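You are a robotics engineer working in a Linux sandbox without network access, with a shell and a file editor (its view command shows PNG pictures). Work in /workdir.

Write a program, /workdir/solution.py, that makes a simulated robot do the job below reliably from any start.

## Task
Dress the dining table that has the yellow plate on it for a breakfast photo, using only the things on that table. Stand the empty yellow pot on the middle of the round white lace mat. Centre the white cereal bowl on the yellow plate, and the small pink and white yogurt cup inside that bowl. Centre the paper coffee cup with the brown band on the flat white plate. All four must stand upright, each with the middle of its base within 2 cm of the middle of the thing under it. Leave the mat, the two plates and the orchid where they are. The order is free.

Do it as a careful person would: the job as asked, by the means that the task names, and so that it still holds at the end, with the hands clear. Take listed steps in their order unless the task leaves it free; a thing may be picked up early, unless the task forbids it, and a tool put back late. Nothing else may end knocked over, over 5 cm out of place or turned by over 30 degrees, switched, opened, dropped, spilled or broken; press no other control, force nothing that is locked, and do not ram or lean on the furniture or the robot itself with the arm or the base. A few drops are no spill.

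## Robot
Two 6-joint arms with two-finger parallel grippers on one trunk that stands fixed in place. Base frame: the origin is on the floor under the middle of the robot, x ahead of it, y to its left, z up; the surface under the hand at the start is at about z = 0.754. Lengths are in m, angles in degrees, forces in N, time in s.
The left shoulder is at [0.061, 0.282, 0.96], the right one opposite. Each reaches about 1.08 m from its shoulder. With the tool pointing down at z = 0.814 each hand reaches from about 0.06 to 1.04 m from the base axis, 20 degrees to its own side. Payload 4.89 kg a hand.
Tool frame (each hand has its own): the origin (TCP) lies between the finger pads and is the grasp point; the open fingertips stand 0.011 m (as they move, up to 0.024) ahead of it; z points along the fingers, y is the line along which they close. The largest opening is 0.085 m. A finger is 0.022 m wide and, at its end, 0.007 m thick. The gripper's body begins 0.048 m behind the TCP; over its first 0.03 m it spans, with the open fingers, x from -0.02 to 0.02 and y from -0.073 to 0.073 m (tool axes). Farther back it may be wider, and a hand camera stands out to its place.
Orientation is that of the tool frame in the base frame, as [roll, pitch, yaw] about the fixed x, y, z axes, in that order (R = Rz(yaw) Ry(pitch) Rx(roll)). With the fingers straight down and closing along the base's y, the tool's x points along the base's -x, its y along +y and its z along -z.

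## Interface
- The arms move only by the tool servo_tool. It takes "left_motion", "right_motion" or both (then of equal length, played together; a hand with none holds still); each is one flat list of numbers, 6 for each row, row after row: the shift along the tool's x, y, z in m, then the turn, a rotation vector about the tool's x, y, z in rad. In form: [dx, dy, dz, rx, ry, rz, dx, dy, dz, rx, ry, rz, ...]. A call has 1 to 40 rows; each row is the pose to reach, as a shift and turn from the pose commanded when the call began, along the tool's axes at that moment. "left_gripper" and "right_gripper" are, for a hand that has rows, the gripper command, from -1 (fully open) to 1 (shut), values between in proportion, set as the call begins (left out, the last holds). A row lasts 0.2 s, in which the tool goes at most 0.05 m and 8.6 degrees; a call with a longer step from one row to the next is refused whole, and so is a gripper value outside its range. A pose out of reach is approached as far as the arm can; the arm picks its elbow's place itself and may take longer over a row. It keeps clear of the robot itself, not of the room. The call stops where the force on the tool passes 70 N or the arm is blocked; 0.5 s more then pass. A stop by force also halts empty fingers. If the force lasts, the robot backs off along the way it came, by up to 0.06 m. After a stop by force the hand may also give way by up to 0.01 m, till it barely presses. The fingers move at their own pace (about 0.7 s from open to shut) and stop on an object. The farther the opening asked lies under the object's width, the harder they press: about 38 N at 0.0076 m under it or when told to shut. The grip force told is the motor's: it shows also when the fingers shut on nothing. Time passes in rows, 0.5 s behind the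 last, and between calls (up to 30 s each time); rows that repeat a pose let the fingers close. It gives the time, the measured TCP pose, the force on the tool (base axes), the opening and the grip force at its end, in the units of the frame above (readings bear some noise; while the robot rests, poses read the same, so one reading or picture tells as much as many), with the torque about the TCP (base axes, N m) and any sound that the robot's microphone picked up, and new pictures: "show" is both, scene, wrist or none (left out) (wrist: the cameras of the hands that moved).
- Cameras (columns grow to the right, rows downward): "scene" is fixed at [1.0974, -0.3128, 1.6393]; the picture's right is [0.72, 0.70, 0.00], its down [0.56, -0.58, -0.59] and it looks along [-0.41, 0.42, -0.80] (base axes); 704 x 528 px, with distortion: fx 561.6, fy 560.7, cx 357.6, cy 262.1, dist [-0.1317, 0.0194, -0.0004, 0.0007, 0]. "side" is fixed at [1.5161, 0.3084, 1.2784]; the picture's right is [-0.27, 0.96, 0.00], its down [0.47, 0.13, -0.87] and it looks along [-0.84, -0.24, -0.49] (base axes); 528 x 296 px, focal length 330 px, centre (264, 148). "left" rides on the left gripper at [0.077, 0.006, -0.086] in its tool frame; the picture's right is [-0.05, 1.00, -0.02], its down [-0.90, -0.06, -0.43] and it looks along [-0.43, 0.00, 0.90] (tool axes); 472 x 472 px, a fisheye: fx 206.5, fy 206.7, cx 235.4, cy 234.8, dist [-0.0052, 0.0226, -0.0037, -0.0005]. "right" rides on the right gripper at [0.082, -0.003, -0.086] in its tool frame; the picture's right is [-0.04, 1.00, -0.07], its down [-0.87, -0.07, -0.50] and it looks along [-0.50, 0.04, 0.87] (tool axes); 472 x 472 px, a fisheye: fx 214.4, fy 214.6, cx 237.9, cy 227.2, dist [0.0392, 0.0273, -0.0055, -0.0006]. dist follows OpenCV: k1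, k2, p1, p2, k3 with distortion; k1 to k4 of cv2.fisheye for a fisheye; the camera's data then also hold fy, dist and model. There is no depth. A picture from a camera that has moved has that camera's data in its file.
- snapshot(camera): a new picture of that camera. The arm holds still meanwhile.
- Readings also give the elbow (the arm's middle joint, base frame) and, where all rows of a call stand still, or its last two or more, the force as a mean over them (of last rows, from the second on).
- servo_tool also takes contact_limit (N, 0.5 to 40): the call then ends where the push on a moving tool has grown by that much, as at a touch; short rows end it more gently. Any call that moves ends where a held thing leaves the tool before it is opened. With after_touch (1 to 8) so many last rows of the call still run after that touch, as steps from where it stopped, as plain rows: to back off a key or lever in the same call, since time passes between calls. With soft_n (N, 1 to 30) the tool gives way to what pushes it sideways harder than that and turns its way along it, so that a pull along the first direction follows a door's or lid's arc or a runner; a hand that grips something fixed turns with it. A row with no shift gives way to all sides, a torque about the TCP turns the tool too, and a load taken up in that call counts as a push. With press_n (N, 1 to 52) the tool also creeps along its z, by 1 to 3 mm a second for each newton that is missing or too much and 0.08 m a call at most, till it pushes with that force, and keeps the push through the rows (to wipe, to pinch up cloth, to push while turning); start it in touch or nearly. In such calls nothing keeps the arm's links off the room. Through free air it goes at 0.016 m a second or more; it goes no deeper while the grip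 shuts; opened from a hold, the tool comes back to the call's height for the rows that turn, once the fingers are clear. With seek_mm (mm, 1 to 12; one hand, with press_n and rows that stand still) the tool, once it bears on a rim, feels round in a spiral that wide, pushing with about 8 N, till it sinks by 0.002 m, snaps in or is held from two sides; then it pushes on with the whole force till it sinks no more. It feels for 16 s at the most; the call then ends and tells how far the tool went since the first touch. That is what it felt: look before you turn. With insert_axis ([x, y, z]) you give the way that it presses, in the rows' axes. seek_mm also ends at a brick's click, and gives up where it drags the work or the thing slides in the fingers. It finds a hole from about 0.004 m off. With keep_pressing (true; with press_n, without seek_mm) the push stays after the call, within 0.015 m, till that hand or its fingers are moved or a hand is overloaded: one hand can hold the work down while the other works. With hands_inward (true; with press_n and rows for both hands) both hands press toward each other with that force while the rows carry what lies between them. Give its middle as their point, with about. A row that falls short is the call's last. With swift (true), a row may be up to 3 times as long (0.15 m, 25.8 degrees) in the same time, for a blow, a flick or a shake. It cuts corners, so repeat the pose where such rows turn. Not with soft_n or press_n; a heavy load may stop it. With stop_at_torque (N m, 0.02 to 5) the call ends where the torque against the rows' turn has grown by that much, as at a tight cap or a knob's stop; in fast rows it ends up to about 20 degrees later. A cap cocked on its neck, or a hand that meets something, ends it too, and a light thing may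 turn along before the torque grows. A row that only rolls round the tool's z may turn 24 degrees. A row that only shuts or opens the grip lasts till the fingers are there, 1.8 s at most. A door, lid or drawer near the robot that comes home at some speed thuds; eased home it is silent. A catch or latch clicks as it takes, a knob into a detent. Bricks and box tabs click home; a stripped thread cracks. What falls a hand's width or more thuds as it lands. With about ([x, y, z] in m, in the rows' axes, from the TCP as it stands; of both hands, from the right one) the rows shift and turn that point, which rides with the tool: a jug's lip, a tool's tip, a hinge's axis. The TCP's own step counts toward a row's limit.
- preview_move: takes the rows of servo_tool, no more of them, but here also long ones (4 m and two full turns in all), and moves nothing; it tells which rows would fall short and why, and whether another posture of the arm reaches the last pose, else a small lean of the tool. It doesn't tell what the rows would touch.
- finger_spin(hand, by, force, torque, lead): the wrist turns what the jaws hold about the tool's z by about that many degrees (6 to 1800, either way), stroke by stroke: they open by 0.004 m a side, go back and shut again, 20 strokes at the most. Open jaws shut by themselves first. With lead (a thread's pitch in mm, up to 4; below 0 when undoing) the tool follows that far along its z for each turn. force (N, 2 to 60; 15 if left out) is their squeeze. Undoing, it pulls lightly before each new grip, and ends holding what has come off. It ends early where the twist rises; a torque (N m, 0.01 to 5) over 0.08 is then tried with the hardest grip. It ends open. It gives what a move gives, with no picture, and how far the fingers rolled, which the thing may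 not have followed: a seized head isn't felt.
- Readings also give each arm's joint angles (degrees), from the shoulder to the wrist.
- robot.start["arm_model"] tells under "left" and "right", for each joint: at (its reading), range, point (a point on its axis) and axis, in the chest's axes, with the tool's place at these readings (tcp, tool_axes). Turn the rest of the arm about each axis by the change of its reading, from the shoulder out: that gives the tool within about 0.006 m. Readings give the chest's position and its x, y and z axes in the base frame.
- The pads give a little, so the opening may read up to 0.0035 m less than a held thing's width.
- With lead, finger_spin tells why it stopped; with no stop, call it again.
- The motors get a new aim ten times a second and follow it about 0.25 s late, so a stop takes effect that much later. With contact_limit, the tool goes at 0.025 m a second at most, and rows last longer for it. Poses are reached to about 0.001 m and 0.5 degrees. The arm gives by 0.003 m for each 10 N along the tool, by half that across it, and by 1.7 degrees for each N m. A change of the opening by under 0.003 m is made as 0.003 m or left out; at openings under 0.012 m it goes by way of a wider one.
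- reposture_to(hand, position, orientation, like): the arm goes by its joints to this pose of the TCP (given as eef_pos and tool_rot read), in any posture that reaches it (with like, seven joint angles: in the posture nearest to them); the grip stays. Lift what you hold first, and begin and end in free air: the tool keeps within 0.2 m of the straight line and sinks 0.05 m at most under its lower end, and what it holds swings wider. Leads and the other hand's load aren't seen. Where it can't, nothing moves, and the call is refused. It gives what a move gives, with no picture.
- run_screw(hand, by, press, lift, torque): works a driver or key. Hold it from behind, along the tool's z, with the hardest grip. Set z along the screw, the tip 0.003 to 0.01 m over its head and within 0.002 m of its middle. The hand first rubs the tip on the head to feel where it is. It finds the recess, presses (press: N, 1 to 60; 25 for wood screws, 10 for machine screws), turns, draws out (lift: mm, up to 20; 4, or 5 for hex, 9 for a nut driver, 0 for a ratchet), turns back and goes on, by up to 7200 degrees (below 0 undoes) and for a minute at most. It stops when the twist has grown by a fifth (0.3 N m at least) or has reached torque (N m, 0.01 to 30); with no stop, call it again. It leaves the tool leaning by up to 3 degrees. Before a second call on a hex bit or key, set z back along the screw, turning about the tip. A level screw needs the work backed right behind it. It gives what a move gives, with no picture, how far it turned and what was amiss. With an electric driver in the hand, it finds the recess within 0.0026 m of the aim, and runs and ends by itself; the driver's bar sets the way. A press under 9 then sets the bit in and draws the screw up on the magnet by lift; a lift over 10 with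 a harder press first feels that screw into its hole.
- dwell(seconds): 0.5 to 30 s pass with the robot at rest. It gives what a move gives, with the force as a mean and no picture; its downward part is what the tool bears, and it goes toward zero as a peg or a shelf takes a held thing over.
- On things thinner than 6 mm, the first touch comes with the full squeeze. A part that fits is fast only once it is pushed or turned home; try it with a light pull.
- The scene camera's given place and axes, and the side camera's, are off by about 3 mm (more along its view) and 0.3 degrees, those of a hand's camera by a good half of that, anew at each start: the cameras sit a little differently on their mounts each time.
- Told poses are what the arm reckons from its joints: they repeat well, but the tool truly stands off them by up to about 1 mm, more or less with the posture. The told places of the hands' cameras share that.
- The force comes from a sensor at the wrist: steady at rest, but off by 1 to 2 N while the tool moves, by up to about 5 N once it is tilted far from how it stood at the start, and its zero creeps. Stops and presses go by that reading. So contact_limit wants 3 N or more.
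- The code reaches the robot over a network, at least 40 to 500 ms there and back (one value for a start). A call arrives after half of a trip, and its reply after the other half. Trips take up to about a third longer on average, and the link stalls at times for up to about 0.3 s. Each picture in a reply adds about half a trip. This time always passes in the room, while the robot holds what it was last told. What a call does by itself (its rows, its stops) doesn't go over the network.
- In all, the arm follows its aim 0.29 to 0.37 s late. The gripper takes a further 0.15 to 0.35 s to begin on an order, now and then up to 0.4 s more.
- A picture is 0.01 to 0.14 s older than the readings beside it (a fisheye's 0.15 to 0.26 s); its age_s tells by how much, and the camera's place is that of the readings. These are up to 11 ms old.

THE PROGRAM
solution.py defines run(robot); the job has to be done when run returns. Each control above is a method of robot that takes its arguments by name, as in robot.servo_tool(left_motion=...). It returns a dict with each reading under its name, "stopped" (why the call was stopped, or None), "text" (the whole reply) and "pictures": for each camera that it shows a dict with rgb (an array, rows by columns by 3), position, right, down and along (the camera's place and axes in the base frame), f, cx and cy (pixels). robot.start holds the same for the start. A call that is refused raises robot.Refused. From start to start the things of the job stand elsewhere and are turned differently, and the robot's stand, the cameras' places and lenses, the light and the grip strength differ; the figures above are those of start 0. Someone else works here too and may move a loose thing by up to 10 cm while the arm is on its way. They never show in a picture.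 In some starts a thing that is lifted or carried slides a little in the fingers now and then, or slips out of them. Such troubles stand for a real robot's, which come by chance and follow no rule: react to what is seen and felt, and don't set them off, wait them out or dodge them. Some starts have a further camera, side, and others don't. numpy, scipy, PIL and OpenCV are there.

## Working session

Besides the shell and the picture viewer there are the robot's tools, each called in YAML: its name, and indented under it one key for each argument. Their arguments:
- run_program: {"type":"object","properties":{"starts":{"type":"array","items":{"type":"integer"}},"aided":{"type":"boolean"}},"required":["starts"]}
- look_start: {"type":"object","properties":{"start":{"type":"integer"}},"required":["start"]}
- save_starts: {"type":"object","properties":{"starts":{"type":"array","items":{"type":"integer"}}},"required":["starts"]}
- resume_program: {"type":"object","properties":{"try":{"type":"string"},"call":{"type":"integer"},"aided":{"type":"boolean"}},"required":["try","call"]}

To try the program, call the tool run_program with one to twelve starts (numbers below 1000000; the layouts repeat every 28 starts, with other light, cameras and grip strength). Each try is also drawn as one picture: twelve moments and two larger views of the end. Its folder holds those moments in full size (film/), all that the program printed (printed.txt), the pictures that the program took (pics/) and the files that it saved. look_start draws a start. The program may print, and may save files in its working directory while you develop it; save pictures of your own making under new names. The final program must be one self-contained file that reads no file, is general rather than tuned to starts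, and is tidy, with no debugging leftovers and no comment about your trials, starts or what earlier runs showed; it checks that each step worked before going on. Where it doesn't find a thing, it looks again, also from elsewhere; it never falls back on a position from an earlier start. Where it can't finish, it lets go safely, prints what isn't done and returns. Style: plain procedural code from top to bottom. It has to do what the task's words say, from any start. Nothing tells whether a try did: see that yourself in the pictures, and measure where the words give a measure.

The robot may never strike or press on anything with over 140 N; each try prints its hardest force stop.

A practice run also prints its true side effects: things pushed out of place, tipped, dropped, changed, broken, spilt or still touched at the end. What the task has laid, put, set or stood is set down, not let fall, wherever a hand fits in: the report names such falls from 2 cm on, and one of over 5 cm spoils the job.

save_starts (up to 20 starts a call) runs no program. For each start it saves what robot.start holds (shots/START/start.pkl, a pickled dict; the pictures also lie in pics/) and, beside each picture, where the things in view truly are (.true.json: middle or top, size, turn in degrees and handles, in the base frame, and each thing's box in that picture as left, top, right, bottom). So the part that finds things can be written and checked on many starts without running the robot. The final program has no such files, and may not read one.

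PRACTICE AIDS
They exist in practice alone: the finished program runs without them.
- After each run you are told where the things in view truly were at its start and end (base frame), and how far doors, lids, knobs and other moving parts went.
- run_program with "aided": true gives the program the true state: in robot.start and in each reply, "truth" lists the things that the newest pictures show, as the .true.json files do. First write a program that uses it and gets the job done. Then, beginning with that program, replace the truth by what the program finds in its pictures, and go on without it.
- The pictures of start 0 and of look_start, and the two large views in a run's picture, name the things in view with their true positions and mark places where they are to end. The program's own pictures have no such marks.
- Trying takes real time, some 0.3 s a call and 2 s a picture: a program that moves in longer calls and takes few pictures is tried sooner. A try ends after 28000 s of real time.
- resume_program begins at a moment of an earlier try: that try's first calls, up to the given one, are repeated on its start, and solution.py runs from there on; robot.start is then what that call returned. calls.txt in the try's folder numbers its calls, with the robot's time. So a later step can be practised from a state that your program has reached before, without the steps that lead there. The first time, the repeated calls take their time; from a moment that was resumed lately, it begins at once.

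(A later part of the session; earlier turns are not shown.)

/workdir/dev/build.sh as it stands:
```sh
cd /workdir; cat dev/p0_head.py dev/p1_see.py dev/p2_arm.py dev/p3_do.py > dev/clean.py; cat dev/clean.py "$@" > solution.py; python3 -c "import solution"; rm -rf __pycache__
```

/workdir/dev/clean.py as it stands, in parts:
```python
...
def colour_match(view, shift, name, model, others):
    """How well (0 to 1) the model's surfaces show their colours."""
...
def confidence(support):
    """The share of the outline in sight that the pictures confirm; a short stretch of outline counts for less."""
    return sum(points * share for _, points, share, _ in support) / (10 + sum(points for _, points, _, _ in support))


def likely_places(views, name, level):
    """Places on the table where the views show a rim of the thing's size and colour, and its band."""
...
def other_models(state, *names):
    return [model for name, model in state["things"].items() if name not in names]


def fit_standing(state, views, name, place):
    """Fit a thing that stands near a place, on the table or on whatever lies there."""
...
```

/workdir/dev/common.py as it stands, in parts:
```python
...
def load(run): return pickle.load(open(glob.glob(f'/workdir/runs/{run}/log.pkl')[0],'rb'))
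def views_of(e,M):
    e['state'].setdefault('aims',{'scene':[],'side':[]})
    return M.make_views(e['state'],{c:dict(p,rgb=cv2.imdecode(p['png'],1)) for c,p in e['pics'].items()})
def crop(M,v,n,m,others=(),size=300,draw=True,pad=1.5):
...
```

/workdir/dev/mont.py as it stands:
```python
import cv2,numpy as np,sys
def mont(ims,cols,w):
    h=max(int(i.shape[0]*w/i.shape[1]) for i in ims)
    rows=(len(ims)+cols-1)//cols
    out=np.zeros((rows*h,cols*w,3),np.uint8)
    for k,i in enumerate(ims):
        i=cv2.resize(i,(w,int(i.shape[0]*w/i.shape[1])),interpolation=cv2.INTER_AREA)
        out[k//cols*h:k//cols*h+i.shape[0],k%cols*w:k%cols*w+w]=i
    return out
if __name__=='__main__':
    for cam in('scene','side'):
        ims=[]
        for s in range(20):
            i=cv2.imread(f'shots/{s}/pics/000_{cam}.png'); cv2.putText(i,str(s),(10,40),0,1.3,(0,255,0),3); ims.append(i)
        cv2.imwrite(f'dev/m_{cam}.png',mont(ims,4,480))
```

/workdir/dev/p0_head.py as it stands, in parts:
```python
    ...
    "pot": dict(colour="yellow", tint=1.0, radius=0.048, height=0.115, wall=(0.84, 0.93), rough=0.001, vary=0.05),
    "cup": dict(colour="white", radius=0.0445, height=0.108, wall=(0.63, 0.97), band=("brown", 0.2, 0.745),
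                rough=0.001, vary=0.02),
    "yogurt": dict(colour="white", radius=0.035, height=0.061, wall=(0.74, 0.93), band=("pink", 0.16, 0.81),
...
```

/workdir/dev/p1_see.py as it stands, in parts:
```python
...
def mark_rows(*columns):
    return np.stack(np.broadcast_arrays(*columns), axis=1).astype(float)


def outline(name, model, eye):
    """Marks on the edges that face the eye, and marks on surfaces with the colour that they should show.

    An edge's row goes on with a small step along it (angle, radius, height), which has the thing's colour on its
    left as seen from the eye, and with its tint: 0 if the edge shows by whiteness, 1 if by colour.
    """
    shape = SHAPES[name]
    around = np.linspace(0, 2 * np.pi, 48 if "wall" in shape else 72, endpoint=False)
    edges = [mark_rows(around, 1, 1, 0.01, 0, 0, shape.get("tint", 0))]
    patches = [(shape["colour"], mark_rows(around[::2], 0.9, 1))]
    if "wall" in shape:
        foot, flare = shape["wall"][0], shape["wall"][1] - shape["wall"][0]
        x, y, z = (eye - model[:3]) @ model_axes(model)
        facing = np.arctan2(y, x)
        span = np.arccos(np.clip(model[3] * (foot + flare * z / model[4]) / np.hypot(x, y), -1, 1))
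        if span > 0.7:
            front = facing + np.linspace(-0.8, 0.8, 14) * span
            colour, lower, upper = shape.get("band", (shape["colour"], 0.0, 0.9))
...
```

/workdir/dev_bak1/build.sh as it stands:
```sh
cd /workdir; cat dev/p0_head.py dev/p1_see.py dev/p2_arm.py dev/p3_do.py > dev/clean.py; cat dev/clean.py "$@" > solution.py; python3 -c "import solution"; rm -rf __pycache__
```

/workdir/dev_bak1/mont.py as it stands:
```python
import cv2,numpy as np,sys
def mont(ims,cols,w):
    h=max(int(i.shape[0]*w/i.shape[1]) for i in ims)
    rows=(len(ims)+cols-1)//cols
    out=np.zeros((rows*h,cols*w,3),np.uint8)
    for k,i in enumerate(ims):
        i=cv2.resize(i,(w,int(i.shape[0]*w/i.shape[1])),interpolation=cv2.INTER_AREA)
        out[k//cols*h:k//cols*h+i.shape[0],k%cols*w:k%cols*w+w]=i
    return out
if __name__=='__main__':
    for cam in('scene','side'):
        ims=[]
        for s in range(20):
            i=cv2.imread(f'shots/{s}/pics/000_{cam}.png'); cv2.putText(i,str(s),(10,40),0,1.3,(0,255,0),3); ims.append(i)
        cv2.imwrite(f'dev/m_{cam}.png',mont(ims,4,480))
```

run_program:
  starts: [124,125,126,127,128,129,130,131]
  aided: true

```text
start 124: the program ran to its end; ended at 217 s after 133 calls; force stops 0; side effects: none; picture: runs/048_start124/film.png
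truly, at the start (base frame, m): short crock middle [0.757, -0.31, 0.804], turned 179.0 degrees; plastic lace doily middle [0.928, -0.169, 0.749], turned 179.0 degrees; cereal bowl middle [1.034, 0.084, 0.774], turned 179.0 degrees; waffle plate middle [0.791, 0.104, 0.757], turned 179.0 degrees; yogurt cup middle [0.919, 0.258, 0.78], turned 179.0 degrees; paper coffee cup middle [0.556, -0.286, 0.803], turned 179.0 degrees; breakfast plate middle [0.637, -0.08, 0.757], turned 179.0 degrees
truly, at the end (base frame, m): short crock middle [0.928, -0.17, 0.805], turned 180.0 degrees; plastic lace doily middle [0.928, -0.169, 0.749], turned 179.0 degrees; cereal bowl middle [0.791, 0.103, 0.778], turned 174.0 degrees; waffle plate middle [0.791, 0.104, 0.757], turned 179.0 degrees; yogurt cup middle [0.792, 0.104, 0.788], turned 178.0 degrees; paper coffee cup middle [0.638, -0.079, 0.807], turned 179.0 degrees; breakfast plate middle [0.637, -0.08, 0.757], turned 179.0 degrees
The table is dressed.
bowl | sq True 0.0045 21.3 | yogurt | look 8 yogurt moved [-0.04   0.062] | yogurt | sq True 0.066 6.1 | pot | look_from ['cup'] | cup | cpu 21

start 125: the program ran to its end; ended at 182 s after 118 calls; force stops 0; side effects: none; picture: runs/048_start125/film.png
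truly, at the start (base frame, m): short crock middle [0.763, 0.347, 0.825], turned -139.0 degrees; plastic lace doily middle [0.795, 0.567, 0.763], turned -139.0 degrees; cereal bowl middle [0.703, 0.825, 0.788], turned -139.0 degrees; waffle plate middle [0.509, 0.677, 0.771], turned -139.0 degrees; yogurt cup middle [0.501, 0.877, 0.794], turned -139.0 degrees; paper coffee cup middle [0.598, 0.23, 0.817], turned -139.0 degrees; breakfast plate middle [0.519, 0.437, 0.771], turned -139.0 degrees
truly, at the end (base frame, m): short crock middle [0.795, 0.566, 0.826], turned -132.0 degrees; plastic lace doily middle [0.795, 0.567, 0.763], turned -139.0 degrees; cereal bowl middle [0.509, 0.677, 0.792], turned -145.0 degrees; waffle plate middle [0.509, 0.677, 0.771], turned -139.0 degrees; yogurt cup middle [0.509, 0.679, 0.802], turned -137.0 degrees; paper coffee cup middle [0.521, 0.438, 0.821], turned -138.0 degrees; breakfast plate middle [0.519, 0.437, 0.771], turned -139.0 degrees
The table is dressed.
bowl | sq True 0.0043 33.0 | SLID bowl [6. 1. 1.] [0. 1.] 0.89 | yogurt | sq True 0.0657 9.8 | pot | SLID pot [ 8. -4.  3.] [-3. -2.] 0.73 | cup | cpu 21

start 126: the program ran to its end; ended at 403 s after 253 calls; force stops 0; side effects: none; picture: runs/048_start126/film.png
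truly, at the start (base frame, m): short crock middle [0.806, 0.275, 0.817], turned -139.0 degrees; plastic lace doily middle [0.838, 0.495, 0.763], turned -139.0 degrees; cereal bowl middle [0.746, 0.753, 0.787], turned -139.0 degrees; waffle plate middle [0.552, 0.605, 0.77], turned -139.0 degrees; yogurt cup middle [0.544, 0.805, 0.794], turned -139.0 degrees; paper coffee cup middle [0.64, 0.158, 0.817], turned -139.0 degrees; breakfast plate middle [0.562, 0.365, 0.77], turned -139.0 degrees
truly, at the end (base frame, m): short crock middle [0.838, 0.495, 0.818], turned -139.0 degrees; plastic lace doily middle [0.838, 0.495, 0.763], turned -139.0 degrees; cereal bowl middle [0.553, 0.603, 0.791], turned -143.0 degrees; waffle plate middle [0.553, 0.606, 0.77], turned -139.0 degrees; yogurt cup middle [0.553, 0.603, 0.801], turned -139.0 degrees; paper coffee cup middle [0.64, 0.158, 0.817], turned -139.0 degrees; breakfast plate middle [0.562, 0.365, 0.77], turned -139.0 degrees
Not done: the cup is not seen to stand upright on the middle of the white plate.
bowl | sq True 0.005 56.6 | SLID bowl [5. 0. 3.] [1. 2.] 0.82 | yogurt | sq True 0.0673 2.9 | pot | SLID pot [ 4. -4.  1.] [-1. -0.] 0.75 | cup | look_from ['cup'] | cup | look_from ['cup'] | cup | look_from ['cup'] | cup | cup | look_from ['cup'] | cup | look_from ['cup'] | cup | look_from ['cup'] | cup | cup | look_from ['cup'] | cup | look_from ['cup'] | cup | look_from ['cup'] | cup | cpu 61

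start 127: the program ran to its end; ended at 235 s after 130 calls; force stops 0; side effects: none; picture: runs/048_start127/film.png
truly, at the start (base frame, m): short crock middle [0.795, 0.337, 0.819], turned -135.0 degrees; plastic lace doily middle [0.813, 0.558, 0.761], turned -135.0 degrees; cereal bowl middle [0.705, 0.81, 0.786], turned -135.0 degrees; waffle plate middle [0.52, 0.65, 0.769], turned -135.0 degrees; yogurt cup middle [0.499, 0.849, 0.792], turned -135.0 degrees; paper coffee cup middle [0.637, 0.21, 0.815], turned -135.0 degrees; breakfast plate middle [0.545, 0.411, 0.769], turned -135.0 degrees
truly, at the end (base frame, m): short crock middle [0.813, 0.558, 0.82], turned -129.0 degrees; plastic lace doily middle [0.813, 0.558, 0.761], turned -135.0 degrees; cereal bowl middle [0.521, 0.65, 0.789], turned -142.0 degrees; waffle plate middle [0.521, 0.651, 0.769], turned -135.0 degrees; yogurt cup middle [0.521, 0.65, 0.8], turned -135.0 degrees; paper coffee cup middle [0.547, 0.412, 0.819], turned -142.0 degrees; breakfast plate middle [0.545, 0.412, 0.769], turned -135.0 degrees
The table is dressed.
bowl | sq True 0.0052 75.0 | SLID bowl [6. 2. 1.] [1. 1.] 0.82 | SLID bowl [-3.  6. 13.] [10.  6.] 0.67 | SLID bowl [-1. -0. -5.] [-3. -3.] 0.38 | SLID bowl [15.  8. -0.] [  7. -10.] 0.67 | SLID bowl [-14.  -8.  -2.] [-5. 12.] 0.59 | yogurt | sq True 0.0655 3.3 | pot | SLID pot [ 5. -5.  3.] [-4. -1.] 0.75 | cup | cpu 22

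start 128: the program ran to its end; ended at 194 s after 115 calls; force stops 0; side effects: none; picture: runs/048_start128/film.png
truly, at the start (base frame, m): short crock middle [0.781, -0.313, 0.812], turned 178.0 degrees; plastic lace doily middle [0.953, -0.173, 0.751], turned 178.0 degrees; cereal bowl middle [1.06, 0.08, 0.776], turned 178.0 degrees; waffle plate middle [0.817, 0.102, 0.759], turned 178.0 degrees; yogurt cup middle [0.946, 0.255, 0.782], turned 178.0 degrees; paper coffee cup middle [0.581, -0.288, 0.805], turned 178.0 degrees; breakfast plate middle [0.662, -0.082, 0.759], turned 178.0 degrees
truly, at the end (base frame, m): short crock middle [0.953, -0.172, 0.813], turned -174.0 degrees; plastic lace doily middle [0.954, -0.173, 0.752], turned 179.0 degrees; cereal bowl middle [0.817, 0.101, 0.78], turned 173.0 degrees; waffle plate middle [0.817, 0.102, 0.759], turned 178.0 degrees; yogurt cup middle [0.818, 0.102, 0.79], turned 171.0 degrees; paper coffee cup middle [0.662, -0.081, 0.809], turned 178.0 degrees; breakfast plate middle [0.662, -0.082, 0.759], turned 178.0 degrees
The table is dressed.
bowl | sq True 0.0047 26.0 | SLID bowl [-2. -0.  0.] [ 3. -3.] 0.91 | yogurt | sq True 0.0683 7.6 | pot | cup | cpu 20

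start 129: the program ran to its end; ended at 219 s after 117 calls; force stops 0; side effects: none; picture: runs/048_start129/film.png
truly, at the start (base frame, m): short crock middle [0.822, -0.235, 0.819], turned -175.0 degrees; plastic lace doily middle [0.975, -0.075, 0.764], turned -175.0 degrees; cereal bowl middle [1.051, 0.189, 0.789], turned -175.0 degrees; waffle plate middle [0.807, 0.181, 0.772], turned -175.0 degrees; yogurt cup middle [0.916, 0.348, 0.795], turned -175.0 degrees; paper coffee cup middle [0.619, -0.234, 0.818], turned -175.0 degrees; breakfast plate middle [0.675, -0.02, 0.772], turned -175.0 degrees
truly, at the end (base frame, m): short crock middle [0.975, -0.076, 0.82], turned -177.0 degrees; plastic lace doily middle [0.975, -0.075, 0.764], turned -175.0 degrees; cereal bowl middle [0.807, 0.18, 0.793], turned -176.0 degrees; waffle plate middle [0.807, 0.181, 0.772], turned -175.0 degrees; yogurt cup middle [0.807, 0.179, 0.803], turned -175.0 degrees; paper coffee cup middle [0.676, -0.022, 0.822], turned -175.0 degrees; breakfast plate middle [0.676, -0.02, 0.772], turned -175.0 degrees
The table is dressed.
bowl | sq True 0.0029 27.4 | yogurt | sq True 0.0668 7.2 | pot | cup | cpu 21

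start 130: the program ran to its end; ended at 218 s after 122 calls; force stops 0; side effects: waffle plate was pushed out of place; plate was pushed out of place; picture: runs/048_start130/film.png
truly, at the start (base frame, m): short crock middle [0.774, -0.212, 0.805], turned -175.0 degrees; plastic lace doily middle [0.929, -0.053, 0.75], turned -175.0 degrees; cereal bowl middle [1.005, 0.211, 0.775], turned -175.0 degrees; waffle plate middle [0.761, 0.204, 0.758], turned -175.0 degrees; yogurt cup middle [0.871, 0.371, 0.781], turned -175.0 degrees; paper coffee cup middle [0.572, -0.21, 0.804], turned -175.0 degrees; breakfast plate middle [0.629, 0.004, 0.758], turned -175.0 degrees
truly, at the end (base frame, m): short crock middle [0.93, -0.051, 0.806], turned -173.0 degrees; plastic lace doily middle [0.93, -0.052, 0.75], turned -175.0 degrees; cereal bowl middle [0.799, 0.264, 0.778], turned 171.0 degrees; waffle plate middle [0.799, 0.265, 0.758], turned 167.0 degrees; yogurt cup middle [0.795, 0.257, 0.789], turned 163.0 degrees; paper coffee cup middle [0.656, 0.117, 0.808], turned -172.0 degrees; breakfast plate middle [0.656, 0.119, 0.758], turned -174.0 degrees
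The table is dressed.
bowl | sq True 0.0036 51.4 | yogurt | sq True 0.0672 6.5 | pot | cup | SLID cup [  8.  14. -10.] [ 8. -4.] 0.67 | SLID cup [-10. -17.   6.] [-10.   6.] 0.62 | SLID cup [ 20. -14.  -4.] [ -8. -11.] 0.63 | SLID cup [-8.  7.  2.] [1. 4.] 0.53 | SLID cup [ -3.  -8. -24.] [-3.  2.] 0.68 | SLID cup [-0.  4. -1.] [-1. -2.] 0.09 | SLID cup [-13. -25. -19.] [-12.   7.] 0.67 | SLID cup [ 15. -15.  -9.] [-11.  -9.] 0.48 | SLID cup [ 2.  4. -6.] [ 1. -1.] 0.27 | look 23 yellow plate moved [0.038 0.06 ] | look 23 white plate moved [0.027 0.115] | look 23 bowl moved [0.036 0.061] | look 23 yogurt moved [0.032 0.055] | SLID cup [-2. -4. -6.] [-6.  3.] 0.47 | SLID cup [-12. -22.   5.] [-10.   5.] 0.66 | SLI | cpu 25

start 131: the program ran to its end; ended at 199 s after 119 calls; force stops 0; side effects: none; picture: runs/048_start131/film.png
truly, at the start (base frame, m): short crock middle [0.816, -0.227, 0.816], turned -174.0 degrees; plastic lace doily middle [0.967, -0.064, 0.756], turned -174.0 degrees; cereal bowl middle [1.039, 0.2, 0.781], turned -174.0 degrees; waffle plate middle [0.795, 0.189, 0.764], turned -174.0 degrees; yogurt cup middle [0.902, 0.358, 0.787], turned -174.0 degrees; paper coffee cup middle [0.613, -0.228, 0.81], turned -174.0 degrees; breakfast plate middle [0.667, -0.014, 0.764], turned -174.0 degrees
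truly, at the end (base frame, m): short crock middle [0.967, -0.065, 0.817], turned -175.0 degrees; plastic lace doily middle [0.967, -0.064, 0.756], turned -174.0 degrees; cereal bowl middle [0.795, 0.188, 0.784], turned 177.0 degrees; waffle plate middle [0.795, 0.188, 0.764], turned -174.0 degrees; yogurt cup middle [0.796, 0.188, 0.795], turned -176.0 degrees; paper coffee cup middle [0.667, -0.013, 0.814], turned -172.0 degrees; breakfast plate middle [0.667, -0.014, 0.764], turned -174.0 degrees
The table is dressed.
bowl | sq True 0.0032 55.2 | SLID bowl [-1. -7.  1.] [ 1. -1.] 0.91 | yogurt | sq True 0.0675 2.4 | pot | cup | cpu 22
```

```bash
cd /workdir && awk '/\*\* cup/{f=1} f' runs/048_start130/trace.txt | head -50 | cut -c1-190; echo; awk '/\*\* cup/{f=1} f' runs/048_start126/trace.txt | head -24 | cut -c1-190; cat dev/show.py
```

```text
** cup ('left', (60, 0, 0, 0))
  move right True t 161.5 [ 0.48  -0.483  1.077] err [ 1. -1.  2.] F [0.6, 0.2, -0.1] op 0.0348 0.1 
  fingers left 0.035 0.0348 0.0 [0.0, 0.0, 0.3] 
  move left True t 170.0 [ 0.595 -0.168  0.947] err [-0.  0. -1.] F [0.0, 0.8, 0.5] op 0.0348 0.1 
look 19 ['left']
    yell:0.81(-2,0,-5) whit:0.89(-1,0,-5) mat:0.91(-2,0,-3) bowl:0.90(-2,0,-4) pot:0.84(-1,-1,-4) cup:0.81(-1,-1,-4) yogu:0.83(-0,1,-4)
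  move left True t 172.8 [ 0.595 -0.169  0.907] err [ 0. -0.  0.] F [-0.5, 0.1, 0.5] op 0.0348 0.0 
look 20 ['left']
    yell:0.79(-2,0,-5) whit:0.90(-1,0,-5) mat:0.91(-2,0,-3) bowl:0.88(-1,0,-4) pot:0.82(-1,-1,-4) cup:0.75(-1,-1,-3) yogu:0.84(-0,1,-4)
  move left True t 177.7 [ 0.591 -0.176  0.849] err [ 0.  0. -0.] F [0.6, 0.7, 1.0] op 0.0348 0.0 
look 21 ['left']
    yell:-1.00(-2,0,-5) whit:-1.00(-1,0,-5) mat:-1.00(-2,0,-3) bowl:-1.00(-1,0,-4) pot:-1.00(-1,-1,-4) cup:0.63(-1,-1,-3) yogu:-1.00(-0,1,-4)
  fingers left 0.0 0.0029 50.2 [0.9, 1.0, 0.9] 
  move left True t 183.0 [ 0.592 -0.176  0.867] err [ 0. -0.  0.] F [-0.2, 0.5, 0.1] op 0.0029 50.2 
look 22 ['left']
    inhand cup [-0. -1.  1.] [-1.  1.] 0.65
    inhand cup [  8.  14. -10.] [-2.  2.] 0.67
** SLID cup [  8.  14. -10.] [ 8. -4.] 0.67
    inhand cup [-10. -17.   6.] [0. 0.] 0.62
** SLID cup [-10. -17.   6.] [-10.   6.] 0.62
    inhand cup [ 20. -14.  -4.] [-1.  2.] 0.63
** SLID cup [ 20. -14.  -4.] [ -8. -11.] 0.63
    inhand cup [-8.  7.  2.] [-6. -9.] 0.53
** SLID cup [-8.  7.  2.] [1. 4.] 0.53
    yell:0.73(-1,1,-4) whit:0.92(-1,0,-5) mat:0.91(-2,0,-3) bowl:0.88(-1,1,-3) pot:0.81(-1,-1,-4) cup:0.67(-1,-0,-2) yogu:0.83(-0,1,-4)
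  move left True t 186.1 [ 0.592 -0.176  0.878] err [0. 0. 0.] F [-0.2, 0.2, -0.3] op 0.0029 50.5 
  move left True t 190.1 [0.647 0.038 0.878] err [-0. -0. -1.] F [-0.6, -0.8, 0.5] op 0.0029 50.2 
look 23 ['left']
    inhand cup [ -3.  -8. -24.] [-4.  2.] 0.68
** SLID cup [ -3.  -8. -24.] [-3.  2.] 0.68
    inhand cup [-0.  4. -1.] [-11.   4.] 0.09
** SLID cup [-0.  4. -1.] [-1. -2.] 0.09
    inhand cup [-13. -25. -19.] [-3.  1.] 0.67
** SLID cup [-13. -25. -19.] [-12.   7.] 0.67
    inhand cup [ 15. -15.  -9.] [-4.  4.] 0.48
** SLID cup [ 15. -15.  -9.] [-11.  -9.] 0.48
    inhand cup [ 2.  4. -6.] [ -7. -14.] 0.27
** SLID cup [ 2.  4. -6.] [ 1. -1.] 0.27
** look 23 yellow plate moved [0.038 0.06 ]
** look 23 white plate moved [0.027 0.115]
** look 23 bowl moved [0.036 0.061]
** look 23 yogurt moved [0.032 0.055]
    yell:0.73(-1,0,-5) whit:0.73(-1,0,-5) mat:0.86(1,1,-3) bowl:0.90(-1,1,-4) pot:0.80(-0,-2,-4) cup:0.68(-1,1,-1)t4/3 yogu:0.87(-1,1,-4)
  move left True t 194.3 [0.647 0.037 0.905] err [ 0. -0. -1.] F [-0.3, 0.5, 0.0] op 0.0029 50.8 
  move left True t 197.1 [0.673 0.154 0.905] err [ 0.  0. -0.] F [-0.6, 0.0, 0.3] op 0.0029 50.3 
look 24 ['left']
    inhand cup [-0.  0. -1.] [0. 1.] 0.62
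    inhand cup [-2. -4. -6.] [-17.   9.] 0.47
** SLID cup [-2. -4. -6.] [-6.  3.] 0.47
    inhand cup [-12. -22.   5.] [ 0. -1.] 0.66

** cup ('left', (285, 0, 180, 0))
  fingers left 0.035 0.0347 0.0 [-0.4, 0.3, 0.1] 
  move left True t 174.2 [0.653 0.111 0.964] err [1. 0. 2.] F [0.2, 0.3, -0.2] op 0.0347 0.0 
look 19 ['left']
    yell:0.89(2,-1,1) whit:0.84(1,-0,1) mat:0.78(2,1,1) bowl:0.92(2,-1,1) pot:0.80(2,1,3) cup:0.58(1,-1,1) yogu:0.82(1,4,2)
  move left True t 177.4 [0.654 0.11  0.926] err [ 0. -0. -0.] F [0.3, -0.2, -0.2] op 0.0347 0.1 
look 20 ['left']
    yell:0.90(2,-1,1) whit:0.92(1,-0,1) mat:0.78(1,1,2) bowl:0.91(2,-1,1) pot:0.76(3,-0,3) cup?:0.46(1,-1,1) yogu:0.83(1,4,2)
look 21 ['left']
    yell:0.90(2,-1,1) whit:0.92(1,-0,1) mat:0.78(2,1,2) bowl:0.91(2,-1,1) pot:0.77(2,-0,3) cup?:0.45(1,-1,1) yogu:0.83(1,4,2)
  move left True t 182.4 [0.654 0.11  0.964] err [ 0.  0. -0.] F [0.2, 0.2, -0.5] op 0.0347 0.1 
  move left True t 185.9 [0.554 0.12  1.034] err [ 0. -1.  0.] F [-0.4, 0.8, -0.3] op 0.0347 0.1 
look 22 ['left']
** look_from ['cup']
    yell:0.84(2,-1,1) whit:0.88(-1,-0,1) mat:0.81(2,-0,2) bowl:0.88(2,-2,1) pot:0.79(2,1,2) cup:0.79(-0,-1,1) yogu:0.76(1,2,1)
** cup ('left', (285, 0, 180, 0))
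  fingers left 0.035 0.0347 0.0 [-0.6, 0.8, -0.3] 
  move left True t 193.1 [0.652 0.111 0.965] err [-0.  0. -0.] F [0.1, 0.0, 0.1] op 0.0347 0.1 
look 23 ['left']
    yell:0.91(2,-2,1) whit:0.85(1,-0,1) mat:0.78(2,1,1) bowl:0.92(2,-2,1) pot:0.77(3,1,2) cup:0.59(1,-1,1) yogu:0.83(1,3,2)
  move left True t 196.2 [0.654 0.11  0.926] err [-0. -0. -0.] F [0.1, 0.1, 0.3] op 0.0347 0.0 
look 24 ['left']
    yell:0.90(2,-1,1) whit:0.91(1,-0,1) mat:0.78(2,1,2) bowl:0.91(2,-1,1) pot:0.76(2,0,3) cup?:0.44(1,-1,1) yogu:0.81(1,4,3)
look 25 ['left']
import sys; sys.path.insert(0,'dev')
from common import *
from mont import mont
import clean as M
L=load(sys.argv[1]); ims=[]
for a in sys.argv[2:]:
    k,n=a.split(':'); e=L[int(k)]; V=views_of(e,M); t=e['truth'].get(n)
    st=e['state']; p=np.array(t['centre']) if t else st['things'][n][:3]
    m,sup=M.fit_standing(st,V,n,p); q=M.confidence(sup); o=M.other_models(st,n)
    print(a,round(q,2),m.round(3),t and (t['centre'],t['tilt']),[(x[0] if isinstance(x[0],str) else x[0]['camera'],x[1],round(float(x[2]),2)) for x in sup])
    ims+=[crop(M,v,n,m,o,size=230) for v in V]
cv2.imwrite('dev/v.png',mont(ims,6,230))
```

```bash
cd /workdir && python3 - <<'E'
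import sys; sys.path.insert(0,'dev')
from common import *
from mont import mont
import clean as M
ims=[]
L=load('048_start130')
for k in (22,23):
    e=L[k]; print(k,e['truth']['cup'],e['state']['now']['left_eef_pos'])
    ims+=[v['rgb'][...,::-1].copy() for v in views_of(e,M)]
L=load('048_start126')
for k in (19,20):
    e=L[k]; V=views_of(e,M); st=e['state']
    m,sup=M.fit_standing(st,V,'cup',st['things']['cup']); o=M.other_models(st,'cup')
    print(k,[(x[0]['camera'],x[1],round(float(x[2]),2),M.colour_match(x[0],x[3],'cup',m,o)) for x in sup])
    ims+=[crop(M,v,'cup',m,o,size=400) for v in V]
cv2.imwrite('dev/v.png',mont(ims,4,380))
E
```

```text
22 {'name': 'paper coffee cup', 'centre': [0.573, -0.21, 0.822], 'size': [0.086, 0.082, 0.108], 'yaw': -174.0, 'tilt': 1, 'foot_top_z': [0.768, 0.877]} [0.592, -0.176, 0.8671]
23 {'name': 'paper coffee cup', 'centre': [0.627, -0.003, 0.806], 'size': [0.086, 0.082, 0.108], 'yaw': -174.0, 'tilt': 3, 'foot_top_z': [0.749, 0.863]} [0.647, 0.0373, 0.877]
19 [('scene', np.float64(48.0), 0.44, np.float32(0.5147457)), ('left', np.float64(71.0), 0.73, np.float32(0.7885998))]
20 [('scene', np.float64(38.0), 0.01, np.float32(0.021658394)), ('left', np.float64(77.4), 0.74, np.float32(0.76450175))]
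```

View /workdir/dev/v.png

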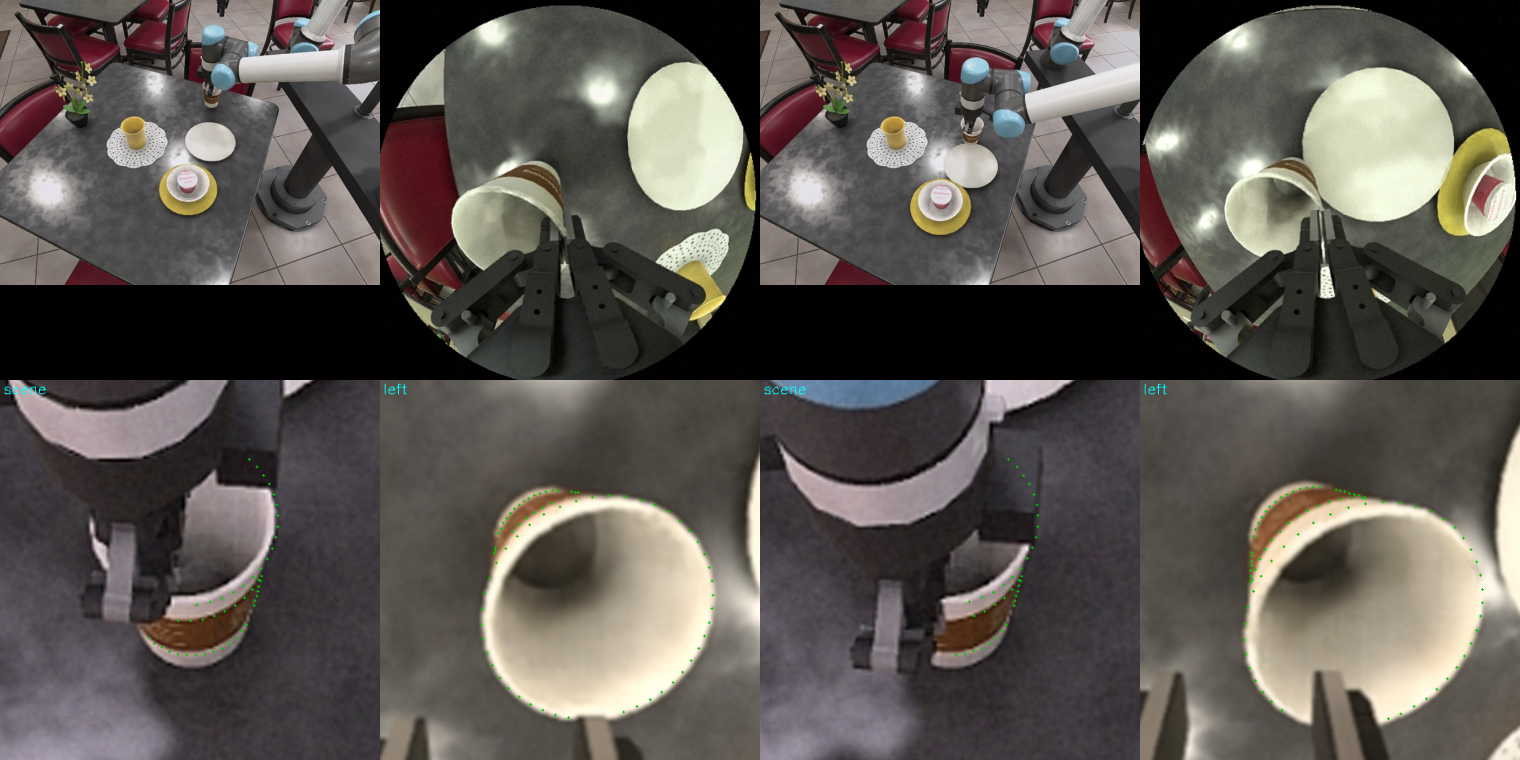

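```bash
cd /workdir && ls runs | sed 's/_start.*//' | uniq -c | awk '{printf "%s:%s ",$2,$1}'; ls runs/*/log.pkl | wc -l; cat > dev/t_conf.py <<'E'
import sys,os; sys.path.insert(0,'dev')
os.environ['OMP_NUM_THREADS']=os.environ['OPENBLAS_NUM_THREADS']='1'
from common import *
import clean as M
from multiprocessing import Pool
cv2.setNumThreads(0)
names=sys.argv[1].split(',')
def one(run):
    out=[]
    for k,e in enumerate(load(run)):
        st=e['state']
        if not e['truth'] or k==0: continue
        st.setdefault('lost',set())
        V0=views_of(e,M)
        for V in ([v for v in V0 if v['camera']!='side'],):
            for n in names:
                t=e['truth'].get(n)
                if not t or t['foot_top_z'][0]>st['table']+.014 or len(st['things'])<7: continue
                p=np.array(t['centre']); m,s=M.fit_standing(st,V,n,p)
                bad=[M.fit_standing(st,V,n,q) for q in M.likely_places(V,n,st['table'])]
                bad=[M.confidence(b[1]) for b in bad if np.linalg.norm(b[0][:2]-p[:2])>.025]
                out.append((n,run,k,M.confidence(s),max(bad+[0]),1000*np.linalg.norm(m[:2]-p[:2])))
    return out
if __name__=='__main__':
    runs=[os.path.basename(os.path.dirname(f)) for g in sys.argv[2:] for f in sorted(glob.glob(f'runs/{g}/log.pkl'))]
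    R=sum(Pool(2).map(one,runs,1),[])
    for n in names:
        r=[x for x in R if x[0]==n]; c=np.array([x[3] for x in r]); b=np.array([x[4] for x in r]); e=np.array([x[5] for x in r])
        print(n,len(r),'true pct1,5,20,50',np.percentile(c,[1,5,20,50]).round(2),'unseen',(c<M.SEEN).sum(),'| false top',np.sort(b)[::-1][:6].round(2),'| err top',np.sort(e[c>=M.SEEN])[::-1][:5].round())
        print('  low',[(x[1][:3]+x[1][9:],x[2],round(float(x[3]),2)) for x in sorted(r,key=lambda x:x[3])[:8]])
E
time python3 dev/t_conf.py cup,yogurt,pot,bowl '048*' '046*'
```

```text
003:1 007:4 008:12 009:1 010:1 011:1 012:1 013:1 014:1 015:1 016:1 017:1 018:1 019:1 020:1 021:1 022:1 023:1 024:1 025:1 026:1 027:1 028:1 029:1 030:1 031:1 032:12 033:1 034:1 035:1 036:1 037:1 038:1 039:1 040:1 041:1 042:1 043:1 044:1 045:12 046:1 047:1 048:8 51
cup 258 true pct1,5,20,50 [0.   0.44 0.73 0.83] unseen 30 | false top [0.78 0.6  0.6  0.56 0.51 0.5 ] | err top [5. 5. 5. 5. 5.]
  low [('048124', 20, 0.0), ('048124', 21, 0.0), ('048130', 12, 0.0), ('048131', 1, 0.0), ('048131', 12, 0.0), ('048126', 25, 0.43), ('048126', 37, 0.43), ('048126', 60, 0.43)]
yogurt 256 true pct1,5,20,50 [0.   0.58 0.75 0.81] unseen 12 | false top [0.55 0.51 0.51 0.42 0.41 0.4 ] | err top [6. 6. 5. 5. 5.]
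  low [('048125', 17, 0.0), ('048127', 14, 0.0), ('048127', 15, 0.0), ('048127', 16, 0.0), ('048129', 2, 0.0), ('048129', 17, 0.0), ('048129', 18, 0.0), ('046119', 2, 0.0)]
pot 256 true pct1,5,20,50 [0.65 0.71 0.76 0.79] unseen 1 | false top [0.65 0.49 0.49 0.39 0.38 0.37] | err top [7. 7. 5. 5. 4.]
  low [('048130', 1, 0.0), ('048131', 1, 0.64), ('048130', 11, 0.65), ('048130', 2, 0.65), ('048125', 23, 0.67), ('048130', 3, 0.68), ('048125', 19, 0.68), ('048125', 25, 0.68)]
bowl 259 true pct1,5,20,50 [0.   0.67 0.84 0.89] unseen 10 | false top [0.71 0.64 0.6  0.6  0.59 0.58] | err top [6. 5. 5. 5. 4.]
  low [('048125', 17, 0.0), ('048127', 13, 0.0), ('048127', 15, 0.0), ('048127', 16, 0.0), ('048129', 17, 0.0), ('048129', 18, 0.0), ('048131', 9, 0.0), ('046119', 20, 0.0)]
real	3m7.609s
user	5m7.307s
sys	0m0.742s
```

```bash
cd /workdir && python3 - <<'E'
d=open('dev/p1_see.py').read()
a='''    patches = [(shape["colour"], mark_rows(around[::2], 0.9, 1))]'''
print(d.count(a))
d=d.replace(a,'''    patches = [(shape["colour"], mark_rows(around[::2], shape.get("lip", 0.9), 1))]''')
open('dev/p1_see.py','w').write(d)
p=open('dev/p0_head.py').read()
a='''band=("brown", 0.2, 0.745),
                rough=0.001'''
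print(p.count(a))
p=p.replace(a,'''band=("brown", 0.2, 0.745),
                lip=0.95, rough=0.001''')
open('dev/p0_head.py','w').write(p)
t=open('dev/t_conf.py').read()
if "'  bad'" not in t:
    t=t.replace("bad=[M.confidence(b[1]) for b in bad if np.linalg.norm(b[0][:2]-p[:2])>.025]","bb=[(M.confidence(b[1]),np.linalg.norm(b[0][:2]-p[:2])) for b in bad if np.linalg.norm(b[0][:2]-p[:2])>.025]; bad=[b[0] for b in bb]")
    t=t.replace("1000*np.linalg.norm(m[:2]-p[:2])))","1000*np.linalg.norm(m[:2]-p[:2]),max(bb+[(0,0)])[1]))")
    t=t.replace("if not e['truth'] or k==0: continue","if not e['truth'] or k==0 or k>27: continue")
    t+="        print('  bad',[(x[1][:3]+x[1][9:],x[2],round(float(x[4]),2),round(float(x[3]),2),round(float(x[6]),2)) for x in sorted(r,key=lambda x:-x[4])[:6]])\n"
open('dev/t_conf.py','w').write(t)
E
sh dev/build.sh; python3 dev/t_conf.py cup,bowl '048*' '046*'
```

```text
1
1
cup 216 true pct1,5,20,50 [0.   0.66 0.82 0.84] unseen 6 | false top [0.78 0.56 0.51 0.49 0.49 0.49] | err top [5. 5. 5. 5. 5.]
  low [('048124', 20, 0.0), ('048124', 21, 0.0), ('048130', 12, 0.0), ('048131', 1, 0.0), ('048131', 12, 0.0), ('048130', 1, 0.46), ('048126', 24, 0.63), ('048126', 25, 0.63)]
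  bad [('048124', 14, 0.78, 0.84, 0.44), ('048128', 11, 0.56, 0.84, 0.44), ('048131', 11, 0.51, 0.63, 0.44), ('048125', 21, 0.49, 0.78, 0.35), ('048125', 11, 0.49, 0.85, 0.44), ('048130', 16, 0.49, 0.88, 0.72)]
bowl 217 true pct1,5,20,50 [0.   0.66 0.83 0.88] unseen 10 | false top [0.71 0.64 0.6  0.6  0.59 0.58] | err top [6. 5. 5. 5. 4.]
  low [('048125', 17, 0.0), ('048127', 13, 0.0), ('048127', 15, 0.0), ('048127', 16, 0.0), ('048129', 17, 0.0), ('048129', 18, 0.0), ('048131', 9, 0.0), ('046119', 20, 0.0)]
  bad [('048131', 7, 0.71, 0.83, 0.26), ('048129', 14, 0.64, 0.88, 0.24), ('048130', 11, 0.6, 0.81, 0.19), ('048131', 12, 0.6, 0.93, 0.75), ('048130', 12, 0.59, 0.84, 0.62), ('048130', 18, 0.58, 0.88, 1.3)]
```

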